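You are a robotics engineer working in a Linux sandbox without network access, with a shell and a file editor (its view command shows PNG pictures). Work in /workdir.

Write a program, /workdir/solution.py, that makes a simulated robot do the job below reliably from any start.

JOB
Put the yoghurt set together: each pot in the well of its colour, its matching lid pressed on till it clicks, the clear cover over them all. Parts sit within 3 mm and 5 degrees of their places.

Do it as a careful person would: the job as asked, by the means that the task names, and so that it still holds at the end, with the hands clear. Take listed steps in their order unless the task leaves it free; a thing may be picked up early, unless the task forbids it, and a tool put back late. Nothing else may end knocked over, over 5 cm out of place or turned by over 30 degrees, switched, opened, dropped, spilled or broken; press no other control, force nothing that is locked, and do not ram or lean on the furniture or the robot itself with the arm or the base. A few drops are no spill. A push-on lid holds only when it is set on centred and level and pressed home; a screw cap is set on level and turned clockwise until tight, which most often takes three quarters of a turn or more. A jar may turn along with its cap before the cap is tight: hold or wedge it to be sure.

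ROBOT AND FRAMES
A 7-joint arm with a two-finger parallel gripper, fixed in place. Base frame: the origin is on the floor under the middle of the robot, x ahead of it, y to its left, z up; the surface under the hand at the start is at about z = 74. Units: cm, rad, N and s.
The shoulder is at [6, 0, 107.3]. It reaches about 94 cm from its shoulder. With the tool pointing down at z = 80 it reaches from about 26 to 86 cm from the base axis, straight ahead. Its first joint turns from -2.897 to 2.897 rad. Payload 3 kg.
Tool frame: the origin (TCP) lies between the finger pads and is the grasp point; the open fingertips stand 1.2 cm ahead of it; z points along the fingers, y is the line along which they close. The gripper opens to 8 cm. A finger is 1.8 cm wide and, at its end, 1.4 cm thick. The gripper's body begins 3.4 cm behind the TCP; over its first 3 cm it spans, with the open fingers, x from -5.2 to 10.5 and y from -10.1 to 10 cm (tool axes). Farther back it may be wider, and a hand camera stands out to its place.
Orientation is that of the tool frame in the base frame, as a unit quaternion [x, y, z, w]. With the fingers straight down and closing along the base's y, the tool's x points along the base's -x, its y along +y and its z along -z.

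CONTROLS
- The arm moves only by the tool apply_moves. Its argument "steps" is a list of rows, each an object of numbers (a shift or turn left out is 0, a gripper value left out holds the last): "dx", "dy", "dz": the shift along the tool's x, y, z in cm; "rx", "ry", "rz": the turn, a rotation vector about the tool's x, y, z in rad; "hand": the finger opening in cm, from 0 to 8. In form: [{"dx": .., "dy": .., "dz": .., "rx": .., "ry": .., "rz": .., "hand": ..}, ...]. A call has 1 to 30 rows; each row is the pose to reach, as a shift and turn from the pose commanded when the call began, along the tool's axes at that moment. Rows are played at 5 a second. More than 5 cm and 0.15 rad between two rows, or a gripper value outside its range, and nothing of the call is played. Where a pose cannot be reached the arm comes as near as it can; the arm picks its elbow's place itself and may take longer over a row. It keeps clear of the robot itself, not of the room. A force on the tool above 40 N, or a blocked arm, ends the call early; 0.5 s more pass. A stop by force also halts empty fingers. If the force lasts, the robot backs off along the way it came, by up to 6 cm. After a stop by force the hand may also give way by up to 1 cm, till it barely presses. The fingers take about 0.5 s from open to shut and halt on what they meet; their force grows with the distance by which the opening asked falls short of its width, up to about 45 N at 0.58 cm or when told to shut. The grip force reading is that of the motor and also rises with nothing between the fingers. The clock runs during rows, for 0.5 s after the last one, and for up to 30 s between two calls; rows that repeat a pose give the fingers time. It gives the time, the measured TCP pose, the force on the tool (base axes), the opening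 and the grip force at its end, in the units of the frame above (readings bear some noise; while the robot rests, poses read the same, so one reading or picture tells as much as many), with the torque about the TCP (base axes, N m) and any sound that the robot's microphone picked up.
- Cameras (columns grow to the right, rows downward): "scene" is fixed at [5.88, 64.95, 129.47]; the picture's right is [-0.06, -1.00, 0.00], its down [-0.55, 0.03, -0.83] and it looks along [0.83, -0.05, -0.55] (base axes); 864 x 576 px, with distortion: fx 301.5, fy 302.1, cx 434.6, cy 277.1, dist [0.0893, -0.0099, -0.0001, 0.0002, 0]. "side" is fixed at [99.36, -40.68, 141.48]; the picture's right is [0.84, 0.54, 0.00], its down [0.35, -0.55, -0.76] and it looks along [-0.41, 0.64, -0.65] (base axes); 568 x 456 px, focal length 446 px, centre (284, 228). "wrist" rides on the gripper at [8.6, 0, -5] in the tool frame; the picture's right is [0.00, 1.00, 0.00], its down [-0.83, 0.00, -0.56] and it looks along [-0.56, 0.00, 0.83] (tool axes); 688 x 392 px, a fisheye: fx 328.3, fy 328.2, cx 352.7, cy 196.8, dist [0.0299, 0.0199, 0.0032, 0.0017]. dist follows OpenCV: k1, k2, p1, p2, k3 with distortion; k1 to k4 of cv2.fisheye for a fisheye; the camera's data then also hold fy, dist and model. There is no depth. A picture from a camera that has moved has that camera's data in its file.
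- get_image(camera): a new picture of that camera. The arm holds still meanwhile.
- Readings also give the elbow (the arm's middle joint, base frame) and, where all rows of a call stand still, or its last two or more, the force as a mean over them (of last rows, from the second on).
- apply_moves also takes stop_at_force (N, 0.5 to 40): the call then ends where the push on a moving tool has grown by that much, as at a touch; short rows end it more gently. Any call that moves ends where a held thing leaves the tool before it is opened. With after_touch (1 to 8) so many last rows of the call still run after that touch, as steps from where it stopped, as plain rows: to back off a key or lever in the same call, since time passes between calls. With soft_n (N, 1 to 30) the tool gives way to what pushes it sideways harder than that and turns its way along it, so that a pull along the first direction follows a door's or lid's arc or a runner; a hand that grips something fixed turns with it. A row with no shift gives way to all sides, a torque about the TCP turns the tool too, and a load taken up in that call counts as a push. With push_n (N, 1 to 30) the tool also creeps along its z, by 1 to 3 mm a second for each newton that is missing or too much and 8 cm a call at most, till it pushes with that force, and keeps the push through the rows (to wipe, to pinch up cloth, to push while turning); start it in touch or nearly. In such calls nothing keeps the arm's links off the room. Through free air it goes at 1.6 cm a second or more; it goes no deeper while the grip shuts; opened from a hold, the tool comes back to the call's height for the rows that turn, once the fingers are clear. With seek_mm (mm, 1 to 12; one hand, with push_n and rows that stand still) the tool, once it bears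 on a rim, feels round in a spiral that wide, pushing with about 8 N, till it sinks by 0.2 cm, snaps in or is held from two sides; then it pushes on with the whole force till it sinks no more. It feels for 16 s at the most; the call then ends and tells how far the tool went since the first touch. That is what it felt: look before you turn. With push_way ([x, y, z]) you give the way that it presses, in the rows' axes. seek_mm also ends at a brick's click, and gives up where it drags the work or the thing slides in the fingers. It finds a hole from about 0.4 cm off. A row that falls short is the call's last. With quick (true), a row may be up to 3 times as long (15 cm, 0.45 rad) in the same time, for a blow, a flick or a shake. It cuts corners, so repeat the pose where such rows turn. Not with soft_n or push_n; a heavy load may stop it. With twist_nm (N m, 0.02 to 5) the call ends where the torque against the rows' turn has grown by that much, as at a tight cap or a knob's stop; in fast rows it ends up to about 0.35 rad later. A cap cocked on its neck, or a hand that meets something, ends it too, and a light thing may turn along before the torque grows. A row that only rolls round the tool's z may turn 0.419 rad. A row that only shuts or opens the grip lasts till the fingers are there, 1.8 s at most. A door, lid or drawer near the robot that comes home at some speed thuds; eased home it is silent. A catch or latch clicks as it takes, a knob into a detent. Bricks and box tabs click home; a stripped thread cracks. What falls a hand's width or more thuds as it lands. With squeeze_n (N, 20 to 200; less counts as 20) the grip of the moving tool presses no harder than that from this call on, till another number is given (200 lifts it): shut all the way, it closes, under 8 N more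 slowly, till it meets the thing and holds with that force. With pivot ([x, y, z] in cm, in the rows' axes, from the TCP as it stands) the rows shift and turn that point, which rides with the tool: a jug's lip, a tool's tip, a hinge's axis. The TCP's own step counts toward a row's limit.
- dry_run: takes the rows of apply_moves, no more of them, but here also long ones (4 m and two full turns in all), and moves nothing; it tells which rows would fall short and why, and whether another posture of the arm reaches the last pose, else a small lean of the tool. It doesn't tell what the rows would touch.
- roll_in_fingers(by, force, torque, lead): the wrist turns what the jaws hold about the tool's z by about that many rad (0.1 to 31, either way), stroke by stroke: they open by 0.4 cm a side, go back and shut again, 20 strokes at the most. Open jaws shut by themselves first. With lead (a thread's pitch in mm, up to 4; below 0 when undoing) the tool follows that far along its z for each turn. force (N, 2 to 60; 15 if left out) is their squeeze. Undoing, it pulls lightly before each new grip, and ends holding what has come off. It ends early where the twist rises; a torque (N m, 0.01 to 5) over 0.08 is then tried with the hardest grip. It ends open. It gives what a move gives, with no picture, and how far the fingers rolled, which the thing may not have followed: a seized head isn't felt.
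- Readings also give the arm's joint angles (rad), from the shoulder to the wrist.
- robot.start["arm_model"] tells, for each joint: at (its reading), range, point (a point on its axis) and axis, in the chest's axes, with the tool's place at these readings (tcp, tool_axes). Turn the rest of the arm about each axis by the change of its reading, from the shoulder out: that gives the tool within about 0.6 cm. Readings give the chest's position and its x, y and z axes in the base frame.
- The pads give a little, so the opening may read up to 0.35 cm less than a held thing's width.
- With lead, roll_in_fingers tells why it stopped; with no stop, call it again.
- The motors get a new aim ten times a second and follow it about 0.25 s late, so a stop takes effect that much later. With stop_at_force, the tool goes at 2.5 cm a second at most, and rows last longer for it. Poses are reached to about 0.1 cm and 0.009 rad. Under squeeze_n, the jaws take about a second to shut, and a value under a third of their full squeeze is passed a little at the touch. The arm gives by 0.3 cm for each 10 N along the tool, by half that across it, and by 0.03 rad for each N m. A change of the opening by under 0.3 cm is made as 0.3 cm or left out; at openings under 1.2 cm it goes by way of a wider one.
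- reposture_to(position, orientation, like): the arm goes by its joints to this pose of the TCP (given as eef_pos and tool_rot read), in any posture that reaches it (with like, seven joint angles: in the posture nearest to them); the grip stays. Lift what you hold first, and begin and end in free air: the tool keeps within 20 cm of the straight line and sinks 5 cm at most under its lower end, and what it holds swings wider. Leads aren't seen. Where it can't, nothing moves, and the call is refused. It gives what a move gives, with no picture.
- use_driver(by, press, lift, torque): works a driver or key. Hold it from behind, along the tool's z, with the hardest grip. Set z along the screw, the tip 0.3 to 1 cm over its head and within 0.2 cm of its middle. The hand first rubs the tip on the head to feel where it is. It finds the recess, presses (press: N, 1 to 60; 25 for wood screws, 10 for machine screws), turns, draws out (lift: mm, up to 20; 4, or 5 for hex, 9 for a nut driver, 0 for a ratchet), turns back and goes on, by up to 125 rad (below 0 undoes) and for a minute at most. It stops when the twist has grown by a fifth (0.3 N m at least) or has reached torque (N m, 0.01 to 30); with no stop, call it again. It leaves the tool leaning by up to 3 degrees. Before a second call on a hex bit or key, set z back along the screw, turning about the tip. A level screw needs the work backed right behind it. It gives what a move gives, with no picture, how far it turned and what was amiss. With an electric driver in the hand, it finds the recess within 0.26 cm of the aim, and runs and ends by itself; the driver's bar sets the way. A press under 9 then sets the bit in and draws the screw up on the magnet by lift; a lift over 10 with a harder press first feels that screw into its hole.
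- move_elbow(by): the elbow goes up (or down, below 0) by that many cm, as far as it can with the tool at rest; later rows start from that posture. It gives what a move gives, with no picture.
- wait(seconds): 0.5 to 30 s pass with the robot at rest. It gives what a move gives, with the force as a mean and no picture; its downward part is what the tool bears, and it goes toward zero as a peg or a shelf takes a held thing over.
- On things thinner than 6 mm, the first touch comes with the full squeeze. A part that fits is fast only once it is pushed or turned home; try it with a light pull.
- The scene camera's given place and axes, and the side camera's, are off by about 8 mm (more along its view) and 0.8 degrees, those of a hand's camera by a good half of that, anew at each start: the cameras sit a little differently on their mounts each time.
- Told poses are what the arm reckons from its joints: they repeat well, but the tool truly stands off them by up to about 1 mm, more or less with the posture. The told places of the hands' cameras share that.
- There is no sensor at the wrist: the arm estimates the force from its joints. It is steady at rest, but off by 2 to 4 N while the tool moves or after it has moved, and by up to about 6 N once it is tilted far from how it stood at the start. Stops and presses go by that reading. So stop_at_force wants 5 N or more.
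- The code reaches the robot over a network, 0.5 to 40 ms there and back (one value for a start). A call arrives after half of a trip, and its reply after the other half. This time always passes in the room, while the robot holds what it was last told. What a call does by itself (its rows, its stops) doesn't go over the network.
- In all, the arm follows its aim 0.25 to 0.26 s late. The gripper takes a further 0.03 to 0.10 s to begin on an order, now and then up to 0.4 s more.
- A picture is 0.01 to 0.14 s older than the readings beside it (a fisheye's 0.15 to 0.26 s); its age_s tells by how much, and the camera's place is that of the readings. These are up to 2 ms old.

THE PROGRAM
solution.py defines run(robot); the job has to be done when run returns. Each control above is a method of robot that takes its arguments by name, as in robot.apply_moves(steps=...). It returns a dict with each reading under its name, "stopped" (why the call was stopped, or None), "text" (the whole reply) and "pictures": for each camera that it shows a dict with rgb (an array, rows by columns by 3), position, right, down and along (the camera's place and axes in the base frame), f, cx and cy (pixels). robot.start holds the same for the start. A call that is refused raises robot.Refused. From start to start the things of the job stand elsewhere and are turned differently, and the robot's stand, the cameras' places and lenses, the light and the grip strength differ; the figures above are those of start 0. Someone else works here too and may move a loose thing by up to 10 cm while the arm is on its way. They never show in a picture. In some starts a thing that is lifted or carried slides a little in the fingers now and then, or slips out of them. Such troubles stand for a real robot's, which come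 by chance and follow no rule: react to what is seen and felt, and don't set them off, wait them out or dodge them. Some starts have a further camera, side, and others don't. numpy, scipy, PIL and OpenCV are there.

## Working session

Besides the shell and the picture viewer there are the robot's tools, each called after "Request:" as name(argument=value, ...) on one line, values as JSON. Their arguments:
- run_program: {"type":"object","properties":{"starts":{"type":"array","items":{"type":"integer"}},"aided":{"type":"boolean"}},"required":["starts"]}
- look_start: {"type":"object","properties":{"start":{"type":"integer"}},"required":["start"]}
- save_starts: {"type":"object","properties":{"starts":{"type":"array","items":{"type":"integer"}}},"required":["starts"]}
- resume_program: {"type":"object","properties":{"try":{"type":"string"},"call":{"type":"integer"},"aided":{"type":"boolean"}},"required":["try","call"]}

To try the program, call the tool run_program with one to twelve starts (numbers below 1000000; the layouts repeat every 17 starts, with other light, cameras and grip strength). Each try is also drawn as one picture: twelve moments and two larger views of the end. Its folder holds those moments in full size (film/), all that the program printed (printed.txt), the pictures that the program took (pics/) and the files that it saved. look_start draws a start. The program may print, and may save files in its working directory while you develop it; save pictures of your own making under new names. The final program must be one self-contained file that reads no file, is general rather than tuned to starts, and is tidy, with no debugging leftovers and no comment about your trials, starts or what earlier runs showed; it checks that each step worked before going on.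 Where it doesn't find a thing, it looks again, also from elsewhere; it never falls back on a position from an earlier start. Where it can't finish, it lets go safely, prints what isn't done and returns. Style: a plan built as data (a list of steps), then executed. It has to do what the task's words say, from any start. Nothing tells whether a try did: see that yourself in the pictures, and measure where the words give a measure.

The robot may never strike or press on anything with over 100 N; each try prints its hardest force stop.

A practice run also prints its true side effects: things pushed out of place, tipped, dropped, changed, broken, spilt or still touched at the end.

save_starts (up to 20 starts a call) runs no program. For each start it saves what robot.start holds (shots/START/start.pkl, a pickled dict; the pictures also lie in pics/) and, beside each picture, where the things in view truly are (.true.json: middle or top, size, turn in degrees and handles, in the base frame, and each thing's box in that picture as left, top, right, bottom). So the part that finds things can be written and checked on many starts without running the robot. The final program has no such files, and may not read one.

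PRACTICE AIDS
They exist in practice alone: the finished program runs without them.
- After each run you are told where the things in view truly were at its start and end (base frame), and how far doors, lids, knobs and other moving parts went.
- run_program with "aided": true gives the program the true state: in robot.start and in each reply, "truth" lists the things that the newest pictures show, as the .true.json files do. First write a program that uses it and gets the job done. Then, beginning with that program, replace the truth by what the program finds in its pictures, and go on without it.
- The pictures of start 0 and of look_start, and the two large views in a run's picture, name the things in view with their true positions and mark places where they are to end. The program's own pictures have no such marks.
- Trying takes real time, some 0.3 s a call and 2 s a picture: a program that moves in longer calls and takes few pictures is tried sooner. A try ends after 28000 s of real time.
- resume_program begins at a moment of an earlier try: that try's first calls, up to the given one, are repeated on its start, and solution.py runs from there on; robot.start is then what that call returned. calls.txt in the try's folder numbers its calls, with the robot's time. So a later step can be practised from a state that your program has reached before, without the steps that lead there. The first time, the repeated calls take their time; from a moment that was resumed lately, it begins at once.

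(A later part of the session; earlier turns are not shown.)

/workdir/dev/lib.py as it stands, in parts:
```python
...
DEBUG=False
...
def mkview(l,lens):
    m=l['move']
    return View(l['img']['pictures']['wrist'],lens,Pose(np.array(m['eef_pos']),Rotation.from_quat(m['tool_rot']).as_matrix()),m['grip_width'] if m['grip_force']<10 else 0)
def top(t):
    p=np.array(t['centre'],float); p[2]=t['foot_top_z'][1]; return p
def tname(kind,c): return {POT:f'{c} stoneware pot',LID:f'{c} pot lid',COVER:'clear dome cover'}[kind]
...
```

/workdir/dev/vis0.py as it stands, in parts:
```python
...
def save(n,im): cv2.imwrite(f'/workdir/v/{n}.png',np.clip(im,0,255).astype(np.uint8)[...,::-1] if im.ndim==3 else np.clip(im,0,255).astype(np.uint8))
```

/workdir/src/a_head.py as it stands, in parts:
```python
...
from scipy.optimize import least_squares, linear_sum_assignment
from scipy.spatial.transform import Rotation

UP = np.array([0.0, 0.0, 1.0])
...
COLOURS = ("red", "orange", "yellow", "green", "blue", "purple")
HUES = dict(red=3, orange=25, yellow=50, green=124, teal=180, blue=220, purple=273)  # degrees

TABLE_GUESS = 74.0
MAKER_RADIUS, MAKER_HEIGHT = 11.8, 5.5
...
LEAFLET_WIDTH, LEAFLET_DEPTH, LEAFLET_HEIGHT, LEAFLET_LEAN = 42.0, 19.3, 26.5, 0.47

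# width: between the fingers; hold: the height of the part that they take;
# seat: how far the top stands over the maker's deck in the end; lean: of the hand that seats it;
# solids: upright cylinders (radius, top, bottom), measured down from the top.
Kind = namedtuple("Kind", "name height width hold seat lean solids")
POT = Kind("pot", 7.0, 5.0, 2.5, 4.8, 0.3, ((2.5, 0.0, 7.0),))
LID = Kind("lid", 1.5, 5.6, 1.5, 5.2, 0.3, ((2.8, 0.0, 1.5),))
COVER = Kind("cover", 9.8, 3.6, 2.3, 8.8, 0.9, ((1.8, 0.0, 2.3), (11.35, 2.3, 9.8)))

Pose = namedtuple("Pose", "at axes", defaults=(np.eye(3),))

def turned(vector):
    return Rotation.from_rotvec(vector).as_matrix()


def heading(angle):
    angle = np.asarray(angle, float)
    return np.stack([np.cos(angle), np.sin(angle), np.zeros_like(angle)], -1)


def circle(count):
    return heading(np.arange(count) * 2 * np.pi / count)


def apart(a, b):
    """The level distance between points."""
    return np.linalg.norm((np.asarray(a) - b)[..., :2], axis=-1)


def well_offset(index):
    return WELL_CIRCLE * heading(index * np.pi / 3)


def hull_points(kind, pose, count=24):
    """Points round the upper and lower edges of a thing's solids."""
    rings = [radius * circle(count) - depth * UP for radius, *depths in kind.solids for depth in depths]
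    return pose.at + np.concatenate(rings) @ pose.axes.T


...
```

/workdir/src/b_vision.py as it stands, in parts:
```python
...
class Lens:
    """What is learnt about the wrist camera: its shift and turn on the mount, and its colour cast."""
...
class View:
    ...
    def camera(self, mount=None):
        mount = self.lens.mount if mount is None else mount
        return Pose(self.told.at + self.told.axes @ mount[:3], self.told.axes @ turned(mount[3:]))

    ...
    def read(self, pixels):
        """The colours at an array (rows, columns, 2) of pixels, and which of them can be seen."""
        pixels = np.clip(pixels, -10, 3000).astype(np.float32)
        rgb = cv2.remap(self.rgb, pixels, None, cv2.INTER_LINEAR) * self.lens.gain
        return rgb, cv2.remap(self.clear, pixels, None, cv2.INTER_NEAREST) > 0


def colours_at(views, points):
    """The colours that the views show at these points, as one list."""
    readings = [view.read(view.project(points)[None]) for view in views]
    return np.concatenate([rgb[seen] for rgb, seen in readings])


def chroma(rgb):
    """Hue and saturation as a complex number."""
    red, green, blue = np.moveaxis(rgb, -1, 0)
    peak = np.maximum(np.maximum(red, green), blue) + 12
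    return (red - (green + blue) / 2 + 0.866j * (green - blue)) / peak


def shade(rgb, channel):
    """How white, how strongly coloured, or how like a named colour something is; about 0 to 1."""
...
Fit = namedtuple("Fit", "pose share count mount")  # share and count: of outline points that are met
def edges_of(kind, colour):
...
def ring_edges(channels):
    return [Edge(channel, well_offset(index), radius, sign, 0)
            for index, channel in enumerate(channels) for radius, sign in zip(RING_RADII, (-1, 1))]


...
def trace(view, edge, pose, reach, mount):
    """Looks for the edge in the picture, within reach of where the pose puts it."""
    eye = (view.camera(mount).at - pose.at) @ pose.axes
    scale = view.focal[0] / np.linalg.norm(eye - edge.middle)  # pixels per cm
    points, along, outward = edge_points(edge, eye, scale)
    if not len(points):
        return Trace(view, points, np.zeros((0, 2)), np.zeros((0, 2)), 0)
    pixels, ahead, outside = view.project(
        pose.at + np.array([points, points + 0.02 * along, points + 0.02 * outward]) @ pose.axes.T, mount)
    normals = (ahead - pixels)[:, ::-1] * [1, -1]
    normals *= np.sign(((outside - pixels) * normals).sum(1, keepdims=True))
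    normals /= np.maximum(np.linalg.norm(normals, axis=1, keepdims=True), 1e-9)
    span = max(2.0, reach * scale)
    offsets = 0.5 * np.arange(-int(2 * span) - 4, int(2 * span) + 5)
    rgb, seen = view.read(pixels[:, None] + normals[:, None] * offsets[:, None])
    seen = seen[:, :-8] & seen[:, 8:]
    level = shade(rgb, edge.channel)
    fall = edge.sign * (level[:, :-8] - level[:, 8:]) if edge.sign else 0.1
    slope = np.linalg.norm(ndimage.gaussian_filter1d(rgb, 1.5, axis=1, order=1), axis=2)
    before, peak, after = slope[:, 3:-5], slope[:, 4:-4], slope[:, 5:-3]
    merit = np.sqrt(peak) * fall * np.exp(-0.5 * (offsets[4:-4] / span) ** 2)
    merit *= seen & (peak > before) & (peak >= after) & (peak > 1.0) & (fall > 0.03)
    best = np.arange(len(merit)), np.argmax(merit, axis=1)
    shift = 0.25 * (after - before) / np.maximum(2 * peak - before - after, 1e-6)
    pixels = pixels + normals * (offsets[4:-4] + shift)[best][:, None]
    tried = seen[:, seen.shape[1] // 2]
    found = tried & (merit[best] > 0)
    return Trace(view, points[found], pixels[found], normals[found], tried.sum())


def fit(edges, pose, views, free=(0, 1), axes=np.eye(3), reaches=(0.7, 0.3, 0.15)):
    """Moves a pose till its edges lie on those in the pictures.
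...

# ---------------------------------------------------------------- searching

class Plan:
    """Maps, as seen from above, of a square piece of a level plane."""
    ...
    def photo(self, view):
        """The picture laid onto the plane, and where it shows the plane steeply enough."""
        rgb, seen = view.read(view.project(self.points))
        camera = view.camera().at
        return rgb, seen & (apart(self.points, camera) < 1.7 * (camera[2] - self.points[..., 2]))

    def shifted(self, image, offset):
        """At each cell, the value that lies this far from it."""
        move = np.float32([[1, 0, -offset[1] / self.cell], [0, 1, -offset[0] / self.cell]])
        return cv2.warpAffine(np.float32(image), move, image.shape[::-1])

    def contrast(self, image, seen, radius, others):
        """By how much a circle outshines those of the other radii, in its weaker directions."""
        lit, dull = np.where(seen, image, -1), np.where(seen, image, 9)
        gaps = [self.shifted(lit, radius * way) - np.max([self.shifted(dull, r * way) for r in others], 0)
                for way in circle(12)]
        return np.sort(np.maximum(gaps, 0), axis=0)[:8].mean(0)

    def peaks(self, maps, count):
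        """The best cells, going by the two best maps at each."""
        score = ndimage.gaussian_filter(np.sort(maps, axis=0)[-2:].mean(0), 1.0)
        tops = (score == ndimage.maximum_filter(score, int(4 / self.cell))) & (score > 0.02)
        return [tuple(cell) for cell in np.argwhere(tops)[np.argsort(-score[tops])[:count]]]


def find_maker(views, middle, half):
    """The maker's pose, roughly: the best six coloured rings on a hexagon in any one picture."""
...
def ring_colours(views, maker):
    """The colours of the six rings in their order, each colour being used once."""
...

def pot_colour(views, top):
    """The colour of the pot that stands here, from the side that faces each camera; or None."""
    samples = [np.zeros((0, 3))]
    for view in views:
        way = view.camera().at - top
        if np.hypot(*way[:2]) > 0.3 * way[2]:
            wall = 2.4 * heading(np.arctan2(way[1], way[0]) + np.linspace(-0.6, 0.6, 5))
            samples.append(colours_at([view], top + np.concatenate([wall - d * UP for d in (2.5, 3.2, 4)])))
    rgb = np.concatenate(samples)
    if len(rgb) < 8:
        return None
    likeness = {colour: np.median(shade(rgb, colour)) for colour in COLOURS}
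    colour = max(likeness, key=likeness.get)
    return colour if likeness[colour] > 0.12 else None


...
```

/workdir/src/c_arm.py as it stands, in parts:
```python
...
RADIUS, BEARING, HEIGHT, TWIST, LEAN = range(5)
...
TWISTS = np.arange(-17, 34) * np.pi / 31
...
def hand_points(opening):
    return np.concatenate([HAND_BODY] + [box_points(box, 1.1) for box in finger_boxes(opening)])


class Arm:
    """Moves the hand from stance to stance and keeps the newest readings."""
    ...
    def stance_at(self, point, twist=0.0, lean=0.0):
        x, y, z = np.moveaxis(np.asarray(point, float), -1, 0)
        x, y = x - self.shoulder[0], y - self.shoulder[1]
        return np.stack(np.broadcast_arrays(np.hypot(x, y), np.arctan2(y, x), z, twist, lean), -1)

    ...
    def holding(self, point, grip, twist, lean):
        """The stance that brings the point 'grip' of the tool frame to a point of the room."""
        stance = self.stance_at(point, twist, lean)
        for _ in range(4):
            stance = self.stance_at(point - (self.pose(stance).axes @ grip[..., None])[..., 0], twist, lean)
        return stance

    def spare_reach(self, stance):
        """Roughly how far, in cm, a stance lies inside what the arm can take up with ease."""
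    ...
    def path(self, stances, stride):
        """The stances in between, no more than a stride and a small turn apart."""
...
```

Request:
run_program(starts=[37], aided=true)

```text
start 37: the program ran to its end; ended at 36 s after 24 calls; force stops 0; side effects: none; picture: runs/011_start37/film.png
truly, at the start (base frame, cm): yoghurt maker middle [51.2, 9.0, 76.7], turned -89.0 degrees; red stoneware pot middle [27.9, 24.1, 77.5], turned 91.0 degrees; orange stoneware pot middle [61.3, 37.1, 77.5], turned 147.0 degrees; yellow stoneware pot middle [36.0, 55.2, 77.5], turned -91.0 degrees; green stoneware pot middle [44.2, 55.0, 77.5], turned 31.0 degrees; blue stoneware pot middle [52.6, 33.4, 77.5], turned 2.0 degrees; purple stoneware pot middle [38.8, 35.7, 77.5], turned -82.0 degrees; clear dome cover middle [62.7, -18.2, 78.9], turned -156.0 degrees; red pot lid middle [34.5, -5.6, 74.7], turned 173.0 degrees; orange pot lid middle [78.0, 44.3, 74.7], turned 119.0 degrees; yellow pot lid middle [32.0, 8.3, 74.7], turned 81.0 degrees; green pot lid middle [50.8, -40.3, 74.7], turned 68.0 degrees; blue pot lid middle [44.7, -28.5, 74.7], turned -41.0 degrees; purple pot lid middle [38.9, 26.8, 74.7], turned 37.0 degrees
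truly, at the end (base frame, cm): yoghurt maker middle [51.2, 9.0, 76.7], turned -89.0 degrees; red stoneware pot middle [27.9, 24.1, 77.5], turned 91.0 degrees; orange stoneware pot middle [61.3, 37.1, 77.5], turned 147.0 degrees; yellow stoneware pot middle [36.0, 55.2, 77.5], turned -91.0 degrees; green stoneware pot middle [44.2, 55.0, 77.5], turned 31.0 degrees; blue stoneware pot middle [52.6, 33.4, 77.5], turned 2.0 degrees; purple stoneware pot middle [38.8, 35.7, 77.5], turned -82.0 degrees; clear dome cover middle [62.7, -18.2, 78.9], turned -156.0 degrees; red pot lid middle [34.5, -5.6, 74.7], turned 173.0 degrees; orange pot lid middle [78.0, 44.3, 74.7], turned 119.0 degrees; yellow pot lid middle [32.0, 8.3, 74.7], turned 81.0 degrees; green pot lid middle [50.8, -40.3, 74.7], turned 68.0 degrees; blue pot lid middle [44.7, -28.5, 74.7], turned -41.0 degrees; purple pot lid middle [38.9, 26.8, 74.7], turned 37.0 degrees; leaflet middle [84.6, 4.6, 87.3], turned -78.0 degrees
[45.85045365  0.19290438 94.5        -1.4         0.        ] 8.0
[6.25277607e-13 2.00000000e-02 5.00000000e-02]
[45.85045365  0.19290438 94.5         0.          0.        ] 8.0
[6.25277607e-13 3.00000000e-02 6.00000000e-02]
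[45.85045365  0.19290438 94.5         1.5         0.        ] 8.0
[-1.000000e-02  4.156675e-13  8.000000e-02]
[42.33283024  0.19290438 95.26788906  3.14159265  0.6       ] 4.075782712845098
[-0.03762296  0.03436432 -0.01788906]
real 38 s, cpu 1 s, calls 24, pictures 12
```

```bash
cd /workdir/dev; cat > data.py <<'E'
import pickle,glob,numpy as np,cv2
def load(d):
    L=pickle.load(open(d+'/log.pkl','rb')); files=sorted(glob.glob(d+'/pics/*_wrist.png'))
    if L and L[0]['img']['pictures']['wrist']['rgb'] is None:
        W=[l for l in L if l['cam']=='wrist']; files=files[-len(W):]
        for l,f in zip(W,files): l['img']['pictures']['wrist']['rgb']=cv2.imread(f)[...,::-1].copy(); l['file']=f
    return L
def survey(s):
    d=sorted(glob.glob(f'/workdir/runs/00[89]_start{s}' if s<17 else f'/workdir/runs/*_start{s}'))[-1]
    L=load(d)[:12]
    return L,pickle.load(open('/workdir/dev/truth.pkl','rb'))[s%17]
E
ls ../runs/011_start37/pics | head -8; cat > t2.py <<'E'
from lib import *
ims=[]
for s in (0,12,15,4,6,3):
    L,T=survey(s); lens=Lens(); lens.mount,lens.gain,mk=pickle.load(open(f'cal{s}.pkl','rb'))[:3]
    V=[mkview(l,lens) for l in L]
    pl=Plan(mk-5.5*UP,70,.4)
    ph=[pl.photo(v) for v in V]
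    ring=mk-5.5*UP+np.concatenate([r*circle(40) for r in (15,18)])
    c=chroma(colours_at(V,ring)); wood=np.median(c.real)+1j*np.median(c.imag)
    M=[]
    for rgb,seen in ph:
        a=chroma(rgb)/wood
        M.append(np.where(seen,np.clip(a.real-2*abs(a.imag),0,.6)/.6,0))
    ims.append(np.sort(M,0)[-1]*255); print(s,abs(wood))
save('a',np.vstack([np.hstack(ims[:3]),np.hstack(ims[3:])]))
E
python t2.py
```

```text
000_scene.json
000_scene.png
000_side.json
000_side.png
000_wrist.json
000_wrist.png
003_wrist.json
003_wrist.png
0 0.30454448
12 0.3023457
15 0.29882583
4 0.26133788
6 0.34201917
3 0.2920805
```

View /workdir/v/a.png

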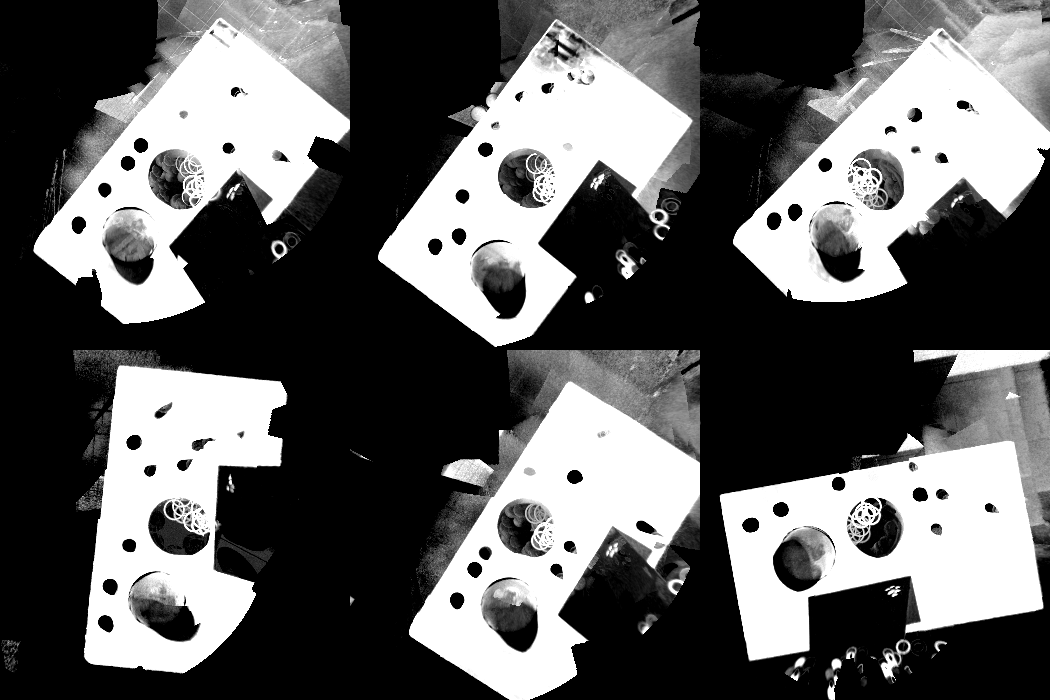

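```bash
cd /workdir; python - <<'E'
s=open('src/b_vision.py').read()
a=s.index("    def contrast(self"); b=s.index("    def peaks(self")
s=s[:a]+'''    def contrast(self, image, seen, radius, other):
        """How far a circle outshines a second one (in colour: differs from it), in its weaker directions."""
        image = np.where(seen[..., None], np.atleast_3d(image), np.nan)
        gaps = np.array([self.shifted(image, radius * way) - self.shifted(image, other * way) for way in circle(12)])
        gaps = np.linalg.norm(gaps, axis=-1) if gaps.ndim == 4 else gaps
        return np.sort(np.fmax(gaps, 0), axis=0)[:8].mean(0)

'''+s[b:]
s=s.replace('''        return cv2.warpAffine(np.float32(image), move, image.shape[::-1])''','''        return cv2.warpAffine(np.float32(image), move, image.shape[1::-1], borderMode=cv2.BORDER_REPLICATE)''')
a=s.index("def pot_colour")
s=s[:a]+'''def paint_of(kind, pose, views):
    """The chroma of a thing's coloured parts, the strongest samples counting most; 0 if none shows."""
    samples = [np.zeros((0, 3))]
    for view in views:
        eye = (view.camera().at - pose.at) @ pose.axes
        points = [] if kind is POT else [1.2 * circle(6)]
        if np.hypot(*eye[:2]) > 0.3 * eye[2] and kind is not COVER:
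            wall = kind.width / 2 * heading(np.arctan2(eye[1], eye[0]) + np.linspace(-0.7, 0.7, 5))
            points += [wall - depth * UP for depth in ((2.2, 3.0, 3.8) if kind is POT else (0.7,))]
        if points:
            samples.append(colours_at([view], pose.at + np.concatenate(points) @ pose.axes.T))
    paints = chroma(np.concatenate(samples))
    return (paints * np.abs(paints) ** 2).sum() / ((np.abs(paints) ** 2).sum() + 1e-6)


def hue_gap(paint, colour):
    return abs(np.degrees(np.angle(paint * np.exp(-1j * np.radians(HUES[colour])))))


def find_things(kind, views, middle, half):
    """Searches a square round middle, at its height, for upright things of one kind; gives (paint, Fit)."""
    plan, maps = Plan(middle, half), []
    for rgb, seen in map(plan.photo, views):
        if kind is POT:
            maps.append(plan.contrast(shade(rgb, "white"), seen, 2.3, 1.6))
        elif kind is LID:
            maps.append(plan.contrast(np.log(rgb + 25), seen, 2.2, 3.3) * np.minimum(shade(rgb, "coloured"), 0.4))
        else:
            maps.append(plan.contrast(np.maximum(shade(rgb, "teal"), 0), seen, 1.1, 3.2))
    found = []
    for cell in plan.peaks(maps, 3 if kind is COVER else 20):
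        pose = Pose(plan.points[cell])
        paint = paint_of(kind, pose, views)
        colour = min(("teal",) if kind is COVER else COLOURS, key=lambda name: hue_gap(paint, name))
        if abs(paint) > 0.15 and hue_gap(paint, colour) < 30:
            clearest = [views[i] for i in np.argsort([-score[cell] for score in maps])[:2]]
            found.append((paint, fit(edges_of(kind, colour), pose, clearest)))
    return found


def map_table(views, middle):
    """A plan round the maker's foot, and how much like the table next to the maker each cell has looked."""
    plan = Plan(middle, 70, 0.4)
    paints = chroma(colours_at(views, middle + np.concatenate([radius * circle(40) for radius in (15, 18)])))
    wood = np.median(paints.real) + 1j * np.median(paints.imag)
    likes = [np.where(seen, chroma(rgb) / wood, 0) for rgb, seen in map(plan.photo, views)]
    return plan, np.float32(np.clip(np.max([like.real - 2 * np.abs(like.imag) for like in likes], 0) / 0.6, 0, 1))


def find_leaflet(plan, table, bearing):
    """The middle of the leaflet's lower edge, x pointing back from it: the notch that it makes in the table."""
    best, pose = 1.15, None
    steps = plan.cell * np.arange(-int(25 / plan.cell), int(25 / plan.cell) + 1)
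    x, y = np.meshgrid(steps, steps, indexing="ij")
    for angle in bearing + np.radians(np.arange(-60, 61, 1.5)):
        back = x * np.cos(angle) + y * np.sin(angle)
        beside = np.abs(y * np.cos(angle) - x * np.sin(angle)) - LEAFLET_WIDTH / 2
        front, flanks = (beside < 0) & (np.abs(back) < 2), (np.abs(beside) < 2) & (back > 0) & (back < 5)
        strips = ((front & (back < 0), 1), (front & (back > 0), -1),
                  (flanks & (beside > 0), 1), (flanks & (beside < 0), -1))
        score = cv2.filter2D(table, -1, np.float32(sum(sign * strip / strip.sum() for strip, sign in strips)))
        if score.max() > best:
            best, pose = score.max(), Pose(plan.points[score == score.max()][0], turned(angle * UP))
    print('leaflet', best) if DEBUG else None
    return pose

'''
s=s.replace('''    merit = np.sqrt(peak) * fall * np.exp(-0.5 * (offsets[4:-4] / span) ** 2)
    merit *= seen & (peak > before) & (peak >= after) & (peak > 1.0) & (fall > 0.03)''','''    merit = np.sqrt(peak) * (fall + 0.01) * np.exp(-0.5 * (offsets[4:-4] / span) ** 2)
    merit *= seen & (peak > before) & (peak >= after) & (peak > 1.3)''').replace("(score > 0.02)","(score > 0.01)")
open('src/b_vision.py','w').write(s)
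E
cat > dev/t_survey.py <<'E'
from lib import *
for s in map(int,sys.argv[1:]):
    L,T=survey(s); lens=Lens(); V=[mkview(l,lens) for l in L]; t0=time.time()
    mk=find_maker(V[:4],np.array([45,25,79.5]),60)
    w=np.median(colours_at(V,mk.at+1.5*circle(8)),0); lens.gain=np.float32(w.mean()/w)
    cols=ring_colours(V,mk)
    f=fit(ring_edges(cols),mk,V,free=(0,1,5,6,7,8,9,10,11)+((2,) if s>17 else ()),reaches=(1.0,.6,.3,.15)); lens.mount=f.mount; t2=time.time()
    pickle.dump((lens.mount,lens.gain,f.pose.at,f.pose.axes,cols),open(f'/workdir/dev/cal{s}.pkl','wb'))
    msg=['mk %s %.2f'%((f.pose.at-top(T['yoghurt maker'])).round(2),f.share)]
    pl,tb=map_table(V,f.pose.at-5.5*UP); lf=find_leaflet(pl,tb,np.arctan2(mk.at[1],mk.at[0]-6))
    t=T['leaflet']; n=heading(np.radians(t['yaw']+90)); e=lf.axes.T@(lf.at-(np.array(t['centre'])-9.65*n))
    msg.append('leaf %s %.1f'%(e[:2].round(1),np.degrees(np.arcsin(np.cross(n,lf.axes[:,0])[2]))))
    for kind in (POT,LID,COVER):
        cs=COLOURS if kind is not COVER else ('teal',)
        F=find_things(kind,V[:8],f.pose.at+(kind.height-5.5)*UP,70)
        good={}
        for p,g in F:
            c=min(cs,key=lambda c:apart(g.pose.at,top(T[tname(kind,c)]))); e=apart(g.pose.at,top(T[tname(kind,c)]))
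            if e<1: good[c]=1
            if e<1 and (e>.3 or g.share<(.7 if kind is LID else .6) or hue_gap(p,c)>10 and c in('red','orange','yellow') or abs(p)<.3): msg.append(f'{c} {kind.name} e={e:.2f} sh={g.share:.2f} gap={hue_gap(p,c):.0f} sat={abs(p):.2f}')
            if e>=1 and g.share>(.6 if kind is LID else .45): msg.append(f'FALSE {kind.name} {g.pose.at[:2].round()} sh={g.share:.2f} n={g.count} sat={abs(p):.2f} '+min(T,key=lambda n:apart(g.pose.at,np.array(T[n]['centre'])))[:9])
        msg+=[f'MISSING {c} {kind.name}' for c in cs if c not in good]
    print(s,'; '.join(msg),'t %.0f'%(time.time()-t0))
E
cd dev; (python t_survey.py 0 1 2 3 4 5 6 7 8 > /tmp/o1 2>&1 & python t_survey.py 9 10 11 12 13 14 15 16 37 > /tmp/o2 2>&1; wait); cat /tmp/o1 /tmp/o2
```

```text
0 mk [-0.08  0.04  0.  ] 0.90; leaf [ 0.6 -0.9] -0.7; teal cover e=0.15 sh=0.73 gap=0 sat=0.25 t 10
1 mk [0.06 0.12 0.  ] 0.93; leaf [ 0.6 -0.3] 0.2; teal cover e=0.18 sh=0.68 gap=2 sat=0.25 t 9
2 mk [-0.12 -0.    0.  ] 0.93; leaf [ 0.2 -0.1] 1.0; teal cover e=0.14 sh=0.80 gap=0 sat=0.29 t 8
3 mk [0.01 0.18 0.  ] 0.97; leaf [0.5 0.1] -0.4; orange lid e=0.32 sh=0.99 gap=1 sat=0.64; MISSING yellow lid; teal cover e=0.17 sh=0.79 gap=4 sat=0.30 t 7
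4 mk [-0.13  0.06  0.  ] 0.90; leaf [ 0.2 -0.4] 0.4; teal cover e=0.07 sh=0.66 gap=5 sat=0.26 t 8
5 mk [ 0.02 -0.02  0.  ] 0.86; leaf [ 0.2 -0.2] 0.0; MISSING green pot; teal cover e=0.07 sh=0.65 gap=0 sat=0.25 t 9
6 mk [0.05 0.05 0.  ] 0.92; leaf [ 0.8 -0.5] -1.8; teal cover e=0.17 sh=0.73 gap=1 sat=0.30 t 6
7 mk [ 0.07 -0.    0.  ] 0.93; leaf [ 0.6 -0.6] 0.1; teal cover e=0.36 sh=0.51 gap=5 sat=0.27 t 5
8 mk [-0.01  0.    0.  ] 0.92; leaf [ 0.7 -0.6] 0.4; teal cover e=0.13 sh=0.67 gap=1 sat=0.22 t 5
9 mk [-0.06  0.04  0.  ] 0.92; leaf [ 0.5 -0.2] -0.0; FALSE pot [58. 31.] sh=0.47 n=86 sat=0.20 purple st; teal cover e=0.03 sh=0.72 gap=3 sat=0.25 t 10
10 mk [-0.01 -0.06  0.  ] 0.89; leaf [ 0.6 -0.2] -0.3; FALSE pot [65.  0.] sh=0.46 n=84 sat=0.18 yoghurt m; teal cover e=0.18 sh=0.66 gap=4 sat=0.22 t 8
11 mk [-0.05  0.02  0.  ] 0.88; leaf [ 0.6 -0.1] 0.4; MISSING teal cover t 9
12 mk [-0.07  0.12  0.  ] 0.97; leaf [0.6 0.2] -0.4; MISSING green pot; teal cover e=0.22 sh=0.67 gap=1 sat=0.30 t 9
13 mk [-0.01 -0.07  0.  ] 0.93; leaf [ 0.6 -0.4] -0.1; teal cover e=0.21 sh=0.60 gap=2 sat=0.23 t 8
14 mk [ 0.07 -0.04  0.  ] 0.90; leaf [ 0.4 -0.3] -0.7; teal cover e=0.14 sh=0.72 gap=3 sat=0.19 t 8
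15 mk [0.   0.05 0.  ] 0.93; leaf [ 1.1 -0.3] -1.0; MISSING green pot; orange lid e=0.86 sh=0.44 gap=10 sat=0.44; teal cover e=0.03 sh=0.68 gap=2 sat=0.26 t 5
16 mk [ 0.01 -0.01  0.  ] 0.90; leaf [ 0.7 -0.5] 0.0; teal cover e=0.07 sh=0.59 gap=2 sat=0.24 t 5
37 mk [ 0.01 -0.01 -0.01] 0.93; leaf [ 0.4 -0.1] -0.9; MISSING green pot; teal cover e=0.08 sh=0.75 gap=0 sat=0.30 t 6
```

```bash
cd /workdir/dev; cat > t2.py <<'E'
from lib import *
for s in (5,12,15,37,8,0):
    L,T=survey(s); lens=Lens(); lens.mount,lens.gain,mk=pickle.load(open(f'cal{s}.pkl','rb'))[:3]
    V=[mkview(l,lens) for l in L[:8]]
    print(s,[(c,round(np.degrees(np.angle(p))),round(abs(p),2)) for c in COLOURS for p in [complex(paint_of(POT,Pose(top(T[tname(POT,c)])),V))]])
    for kind,c in ((POT,'green'),(LID,'orange')):
        p=top(T[tname(kind,c)]); pl=Plan(p,6)
        m=[pl.contrast(shade(rgb,'white'),seen,2.3,1.6) if kind is POT else pl.contrast(np.log(rgb + 25), seen, 2.2, 3.3) * np.minimum(shade(rgb, "coloured"), 0.4) for rgb,seen in map(pl.photo,V)]
        print('   ',kind.name,np.array([x[17:24,17:24].max() for x in m]),[(pl.points[k]-p)[:2] for k in pl.peaks(m,2)])
E
python t2.py
```

```text
5 [('red', 5, 0.64), ('orange', 26, 0.64), ('yellow', 47, 0.67), ('green', 121, 0.44), ('blue', -135, 0.55), ('purple', -89, 0.42)]
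    pot [0.    0.    0.    0.    0.    0.    0.109 0.085] [array([ 0. , -0.3]), array([-3.9, -3.3])]
    lid [0.159 0.159 0.158 0.    0.    0.    0.198 0.205] [array([ 0. , -0.3]), array([-1.5,  5.1])]
12 [('red', 8, 0.63), ('orange', 25, 0.65), ('yellow', 42, 0.66), ('green', 88, 0.38), ('blue', -128, 0.4), ('purple', -74, 0.37)]
    pot [0.334 0.289 0.    0.    0.    0.    0.067 0.376] [array([-0., -0.]), array([ 2.4, -4.2])]
    lid [0.148 0.085 0.066 0.    0.    0.    0.004 0.028] [array([-0., -0.]), array([-5.1, -3.3])]
15 [('red', 6, 0.66), ('orange', 26, 0.63), ('yellow', 43, 0.64), ('green', 94, 0.41), ('blue', -132, 0.45), ('purple', -72, 0.4)]
    pot [0.22  0.27  0.152 0.    0.    0.    0.33  0.228] [array([0., 0.]), array([-0.3, -5.1])]
    lid [0.119 0.099 0.056 0.    0.    0.    0.059 0.053] [array([-0.6, -1.5]), array([4.2, 2.4])]
37 [('red', 7, 0.61), ('orange', 22, 0.68), ('yellow', 41, 0.68), ('green', 88, 0.44), ('blue', -127, 0.44), ('purple', -68, 0.4)]
    pot [0.339 0.42  0.322 0.    0.    0.    0.332 0.494] [array([ 0. , -0.3]), array([-1.5, -4.5])]
    lid [0.    0.    0.148 0.04  0.    0.175 0.187 0.174] [array([ 0. , -0.3]), array([5.1, 0.3])]
8 [('red', 6, 0.67), ('orange', 26, 0.66), ('yellow', 46, 0.66), ('green', 109, 0.43), ('blue', -135, 0.54), ('purple', -80, 0.42)]
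    pot [0.22  0.195 0.015 0.    0.    0.    0.271 0.267] [array([-0.,  0.]), array([-2.1, -4.8])]
    lid [0.191 0.163 0.079 0.    0.    0.    0.    0.038] [array([-0.,  0.]), array([4.8, 2.7])]
0 [('red', 7, 0.68), ('orange', 23, 0.66), ('yellow', 46, 0.67), ('green', 108, 0.42), ('blue', -125, 0.39), ('purple', -79, 0.41)]
    pot [0.    0.002 0.    0.    0.    0.    0.2   0.14 ] [array([-0.3, -0.3]), array([0.9, 3.9])]
    lid [0.12  0.089 0.075 0.    0.    0.    0.038 0.036] [array([-0.3, -1.5]), array([3. , 4.2])]
```

```bash
cd /workdir; python - <<'E'
s=open('src/a_head.py').read()
s=s.replace("yellow=50, green=124,","yellow=49, green=118,").replace("purple=273","purple=275")
a=s.index("# width: between"); b=s.index("Pose = namedtuple")
s=s[:a]+'''# width: between the fingers; depth: of the TCP under the top; room: for the fingertips under the top;
# seat: how far the top stands over the maker's deck in the end; lean: the most of the hand that seats it;
# solids: upright cylinders (radius, top, bottom), measured down from the top.
Kind = namedtuple("Kind", "name height width depth room seat lean solids")
POT = Kind("pot", 7.0, 5.0, 1.0, 4.5, 4.8, 0.35, ((2.5, 0.0, 7.0),))
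LID = Kind("lid", 1.5, 5.6, 0.0, 1.2, 5.2, 0.35, ((2.8, 0.0, 1.5),))
COVER = Kind("cover", 9.8, 3.6, 0.5, 2.0, 8.8, 0.85, ((1.8, 0.0, 2.3), (11.4, 2.3, 9.8)))

'''+s[b:]
open('src/a_head.py','w').write(s)
s=open('src/b_vision.py').read()
s=s.replace("hue_gap(paint, colour) < 30","hue_gap(paint, colour) < 36")
s=s.replace("found.append((paint, fit(edges_of(kind, colour), pose, clearest)))","found.append((paint, fit_near(kind, colour, pose, clearest)))")
s=s.replace('''# ---------------------------------------------------------------- searching
''','''def fit_near(kind, colour, pose, views):
    """Fits an upright thing that is within about 1.5 cm of a pose."""
    best = Fit(pose, 0.0, 0, None)
    for offset in (0 * UP, *circle(6)):
        trial = fit(edges_of(kind, colour), Pose(pose.at + offset), views)
        best = max(best, trial, key=lambda result: result.share)
        if best.share > kind.sure + 0.12:
            break
    return best


# ---------------------------------------------------------------- searching
''')
s=s.replace('''def find_things(kind, views, middle, half):
    """Searches a square round middle, at its height, for upright things of one kind; gives (paint, Fit)."""
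''','''def find_things(kind, views, middle, half, possible):
    """Searches the possible places of a square, at middle's height, for upright things; gives (paint, Fit)."""
''').replace("plan.peaks(maps, 3 if kind is COVER else 20)","plan.peaks(maps * possible(plan.points)[None], 3 if kind is COVER else 16)")
s=s.replace("best, pose = score.max(), Pose(plan.points[score == score.max()][0], turned(angle * UP))\n    print('leaflet', best) if DEBUG else None\n","best, pose = score.max(), Pose(plan.points[score == score.max()][0], turned(angle * UP))\n")
open('src/b_vision.py','w').write(s)
s=open('src/a_head.py').read()
s=s.replace('"name height width depth room seat lean solids"','"name height width depth room seat lean sure solids"').replace("# solids: upright","# sure: the share of its outline that a picture has to show; solids: upright")
s=s.replace("4.8, 0.35, (","4.8, 0.35, 0.55, (").replace("5.2, 0.35, (","5.2, 0.35, 0.68, (").replace("8.8, 0.85, (","8.8, 0.85, 0.45, (")
open('src/a_head.py','w').write(s)
E
cat > src/d_plan.py <<'E'

# ---------------------------------------------------------------- the scene and ways through it

@dataclass(eq=False)
class Thing:
    kind: Kind
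    colour: str
    pose: Pose = None
    home: bool = False

    def __str__(self):
        return "cover" if self.kind is COVER else f"{self.colour} {self.kind.name}"


@dataclass
class Scene:
    """What is known of the things on the table."""
    things: list
    table: float = TABLE_GUESS
    maker: Pose = None
    wells: list = None  # their colours
    leaflet: Pose = None
    ground: np.ndarray = None  # the half planes of a polygon that lies wholly on the table

    def of_kind(self, kind):
        return [thing for thing in self.things if thing.kind is kind]

    def pot_for(self, lid):
        return next(pot for pot in self.of_kind(POT) if pot.colour == lid.colour)

    def seat(self, thing):
        """Where the thing's top belongs."""
        offset = 0 * UP if thing.kind is COVER else well_offset(self.wells.index(thing.colour))
        return self.maker.at + self.maker.axes @ offset + thing.kind.seat * UP

    def leaflet_gap(self, points):
        if self.leaflet is None:
            return np.full(points.shape[:-1], np.inf)
        back, across, up = np.moveaxis((points - self.leaflet.at) @ self.leaflet.axes, -1, 0)
        return np.max([up * np.sin(LEAFLET_LEAN) - back * np.cos(LEAFLET_LEAN), back - LEAFLET_DEPTH,
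                       np.abs(across) - LEAFLET_WIDTH / 2, up - LEAFLET_HEIGHT], 0) - 0.8

    def gap(self, points, skip=()):
        """How far each point is from the nearest thing."""
        columns = [] if self.maker in skip else [(self.maker.at, MAKER_RADIUS)]
        for thing in self.things:
            if thing.pose is not None and thing not in skip:
                columns += [(thing.pose.at - top * UP, radius) for radius, top, _ in thing.kind.solids]
        gap = self.leaflet_gap(points)
        x, y, z = np.moveaxis(np.float32(points), -1, 0)
        for top, radius in columns:
            a, b, c = np.float32(top)
            beside, above = np.hypot(x - a, y - b) - np.float32(radius), z - c
            gap = np.minimum(gap, np.maximum(np.maximum(beside, above), 0.7 * (beside + above)))
        return gap


# grip: where the thing's top is in the tool frame; merit: below 0 if the hand doesn't fit or reach
Grasp = namedtuple("Grasp", "stance grip merit")
# (lean, how far the TCP stops short of the thing's axis)
GRIPS = [(lean, 0.0) for lean in np.arange(-2, 9) / 10] + [(0.8, 0.5), (0.8, 0.9)]
APPROACH, FINGER_PLAY = 7.0, 1.4


class Planner:
    """Chooses grasps and routes that keep the hand clear of things and within the arm's reach."""

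    def __init__(self, arm, scene):
        self.arm, self.scene = arm, scene

    def clearance(self, stances, points, skip):
        at, axes = self.arm.pose(stances)
        points = at[..., None, :] + points @ np.swapaxes(axes, -1, -2)
        over_table = points[..., 2].min(-1) - self.scene.table + 1.5
        return np.minimum(self.scene.gap(points, skip).min(-1), over_table)

    def backed_off(self, stance, distance):
        at, axes = self.arm.pose(stance)
        return self.arm.holding(at - distance * axes[..., 2], 0 * UP, stance[..., TWIST], stance[..., LEAN],
                                stance[..., BEARING])

    def best_twist(self, thing, top, grip, lean, skip=(), twist=None):
        """The best way to have the hand round the thing at this place, with this grip and lean."""
        stances = self.arm.holding(top, grip, TWISTS, lean)
        reach = self.arm.spare_reach(stances)
        clear = np.full(len(stances), -9.0)
        usable = reach > 0.2
        if usable.any():
            points = hand_points(thing.kind.width + FINGER_PLAY)
            clear[usable] = np.min([self.clearance(self.backed_off(stances[usable], back), points, (thing, *skip))
                                    for back in ((0, APPROACH / 2, APPROACH) if lean else (0,))], 0)
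        merit = np.minimum(clear, 1.4 + 0.1 * clear.clip(0, 4)) * (0.7 + 0.15 * reach.clip(0, 2))
        best = np.argmax(merit - 0.06 * np.abs(TWISTS - (self.arm.stance[TWIST] if twist is None else twist)))
        return Grasp(stances[best], grip, merit[best])

    @staticmethod
    def grip(kind, lean, short):
        depth = min(kind.depth, kind.room - 1.2 * np.cos(lean) - abs(np.sin(lean)))
        return np.array([depth * np.sin(lean) + short * np.cos(lean), 0, short * np.sin(lean) - depth * np.cos(lean)])

    def under(self, thing):
        """What the thing is set onto."""
        return (self.scene.pot_for(thing),) if thing.kind is LID else ()

    def transfer(self, thing, goal, most_lean, skip=()):
        """The best pair of grasps, here and at the goal, and its worth."""
        best = None, None, -np.inf
        usual = 0.5 if thing.kind is COVER else 0.0
        for lean, short in sorted(GRIPS, key=lambda option: abs(option[0] - usual) + option[1]):
            cost = 1.2 * abs(lean - usual) + short
            if lean > most_lean or best[2] > 1.55 - cost or (short and best[2] > 0):
                continue
            grip = self.grip(thing.kind, lean, short)
            end = self.best_twist(thing, goal, grip, lean, skip)
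            if end.merit > 0:
                start = self.best_twist(thing, thing.pose.at, grip, lean, skip, end.stance[TWIST])
                worth = min(start.merit, end.merit) + 0.1 * max(start.merit, end.merit) - cost
                if start.merit > 0 and worth > best[2]:
                    best = start, end, worth
        return best

    def free_spots(self, thing):
        """Places on the table, within easy reach, where the thing could stand; the best first."""
        scene, radius = self.scene, thing.kind.solids[-1][0]
        spots = Plan([*scene.maker.at[:2], scene.table], 60, 1.5).points.reshape(-1, 3)
        inside = -(spots[:, :2] @ scene.ground[:, :2].T + scene.ground[:, 2]).max(1)
        out = self.arm.stance_at(spots)[:, RADIUS]
        room = scene.gap(spots, (thing,)) - radius
        worth = np.minimum(room, 7) - 0.12 * apart(spots, thing.pose.at) - 0.5 * np.maximum(out - 73, 0)
        worth[(inside < radius - 0.5) | (room < 1.5) | (out < 36) | (out > (82 if thing.kind is COVER else 77))] = -np.inf
        chosen = []
        while len(chosen) < 5 and worth.max() > -np.inf:
            chosen.append(spots[np.argmax(worth)] + thing.kind.height * UP)
            worth[apart(spots, chosen[-1]) < 5] = -np.inf
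        return chosen

    def route(self, start, end, load, skip, floor):
        """Waypoints to the end: up to a clear height no less than floor, across, and down."""
        points = np.concatenate([hand_points(self.arm.opening), load])
        wanted = min(2.0, self.clearance(np.array([start, end]), points, skip).min() - 0.1)
        far, near = sorted((start, end), key=lambda stance: -stance[RADIUS])
        best = -np.inf, None
        for rise in (0, 2, 4, 7, 11, 16, 22):
            height = max(start[HEIGHT], end[HEIGHT], floor + rise)
            for inward in (None, 0, 6, 12):
                way = np.array([start, end] if inward is None else [start, start, end, end])
                way[:, HEIGHT] = height
                if inward is not None:
                    way[1:3, RADIUS] = max(near[RADIUS] - inward, min(near[RADIUS], 32))
                steps = self.arm.path([start, *way, end], 2.5)
                margin = min(self.clearance(steps, points, skip).min() - wanted,
                             self.arm.spare_reach(steps).min() - 0.1)
                if margin >= 0:
                    return [*way, end]
                best = max(best, (margin, [*way, end]), key=lambda entry: entry[0])
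        return best[1] if best[0] > -wanted else None

E
python - <<'E'
s=open('/workdir/src/d_plan.py').read()
s=s.replace("""stance[..., TWIST], stance[..., LEAN],
                                stance[..., BEARING])""","stance[..., TWIST], stance[..., LEAN])").replace("columns = [] if self.maker in skip else [(self.maker.at, MAKER_RADIUS)]","columns = [(self.maker.at, MAKER_RADIUS)]").replace("return self.arm.holding(at - distance * axes[..., 2], 0 * UP, stance","return self.arm.stance_at(at - distance * axes[..., 2], stance")
open('/workdir/src/d_plan.py','w').write(s)
E
sed -i 's/^from scipy.spatial.transform import Rotation/from scipy.spatial import ConvexHull\nfrom scipy.spatial.transform import Rotation/' src/a_head.py
cat > dev/t_plan.py <<'E'
from lib import *
TT=pickle.load(open('/workdir/dev/truth.pkl','rb'))
class R: start=pickle.load(open('/workdir/shots/0/start.pkl','rb'))
def scene_of(s):
    T=TT[s]; _,_,at,ax,cols=pickle.load(open(f'/workdir/dev/cal{s}.pkl','rb'))
    things=[Thing(k,c,Pose(top(T[tname(k,c)]))) for k in (POT,LID) for c in COLOURS]+[Thing(COVER,'teal',Pose(top(T['clear dome cover'])))]
    t=T['leaflet']; a=np.radians(t['yaw']+90); p=np.array(t['centre'])-9.15*heading(a); p[2]=74
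    sc=Scene(things,74,Pose(at,ax),cols,Pose(p,turned(a*UP)))
    sc.ground=ConvexHull(np.concatenate([hull_points(t.kind,t.pose) for t in things]+[at+MAKER_RADIUS*circle(24)])[:,:2]).equations
    return sc
if __name__=='__main__':
  for s in map(int,sys.argv[1:]):
    sc=scene_of(s); arm=Arm(R); P=Planner(arm,sc); msg=[]; t0=time.time()
    for kind in (POT,LID,COVER):
        todo=sc.of_kind(kind)
        while todo:
            t=min(todo,key=lambda t:arm.stance_at(t.pose.at)[0]); todo.remove(t)
            a,b,w=P.transfer(t,sc.seat(t),kind.lean,P.under(t))
            if w<1.0: msg.append(f'{t} r={arm.stance_at(t.pose.at)[0]:.0f} w={w:.1f}'+(f' lean={a.stance[4]:.1f} m={a.merit:.1f},{b.merit:.1f}' if a else ''))
            if w<0.4:
                opts=[(P.transfer(t,sp,1),sp) for sp in P.free_spots(t)]
                (a,b,w),sp=max(opts,key=lambda o:o[0][2])
                msg[-1]+=f' FETCH w={w:.1f}'
                if a:
                    msg[-1]+=f' lean={a.stance[4]:.1f} m={a.merit:.1f},{b.merit:.1f} d={apart(sp,t.pose.at):.0f}'; t.pose=Pose(sp)
                    msg[-1]+=' then %.1f'%P.transfer(t,sc.seat(t),kind.lean,P.under(t))[2]
            t.pose=Pose(sc.seat(t))
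    print(s,'; '.join(msg),'t=%.0f'%(time.time()-t0))
E
cd dev; (python t_plan.py 0 1 2 3 4 5 6 7 8 > /tmp/o1 2>&1 & python t_plan.py 9 10 11 12 13 14 15 16 > /tmp/o2 2>&1; wait); cat /tmp/o1 /tmp/o2
```

```text
0 green pot r=89 w=-inf FETCH w=0.6 lean=0.7 m=1.3,1.8 d=17 then 1.8 t=2
1 green lid r=86 w=-inf FETCH w=-0.4 lean=0.5 m=0.0,1.6 d=27 then 1.7 t=2
2  t=0
3  t=0
4  t=1
5 green pot r=90 w=-inf FETCH w=0.2 lean=0.8 m=1.4,1.8 d=38 then 1.8 t=2
6 green pot r=89 w=-inf FETCH w=-inf t=2
7  t=0
8  t=0
9  t=1
10  t=0
11  t=0
12  t=0
13  t=1
14  t=0
15 orange pot r=87 w=-inf FETCH w=0.5 lean=0.5 m=0.9,1.8 d=29 then 1.8; yellow lid r=84 w=1.0 lean=0.3 m=1.2,1.6 t=2
16  t=0
```

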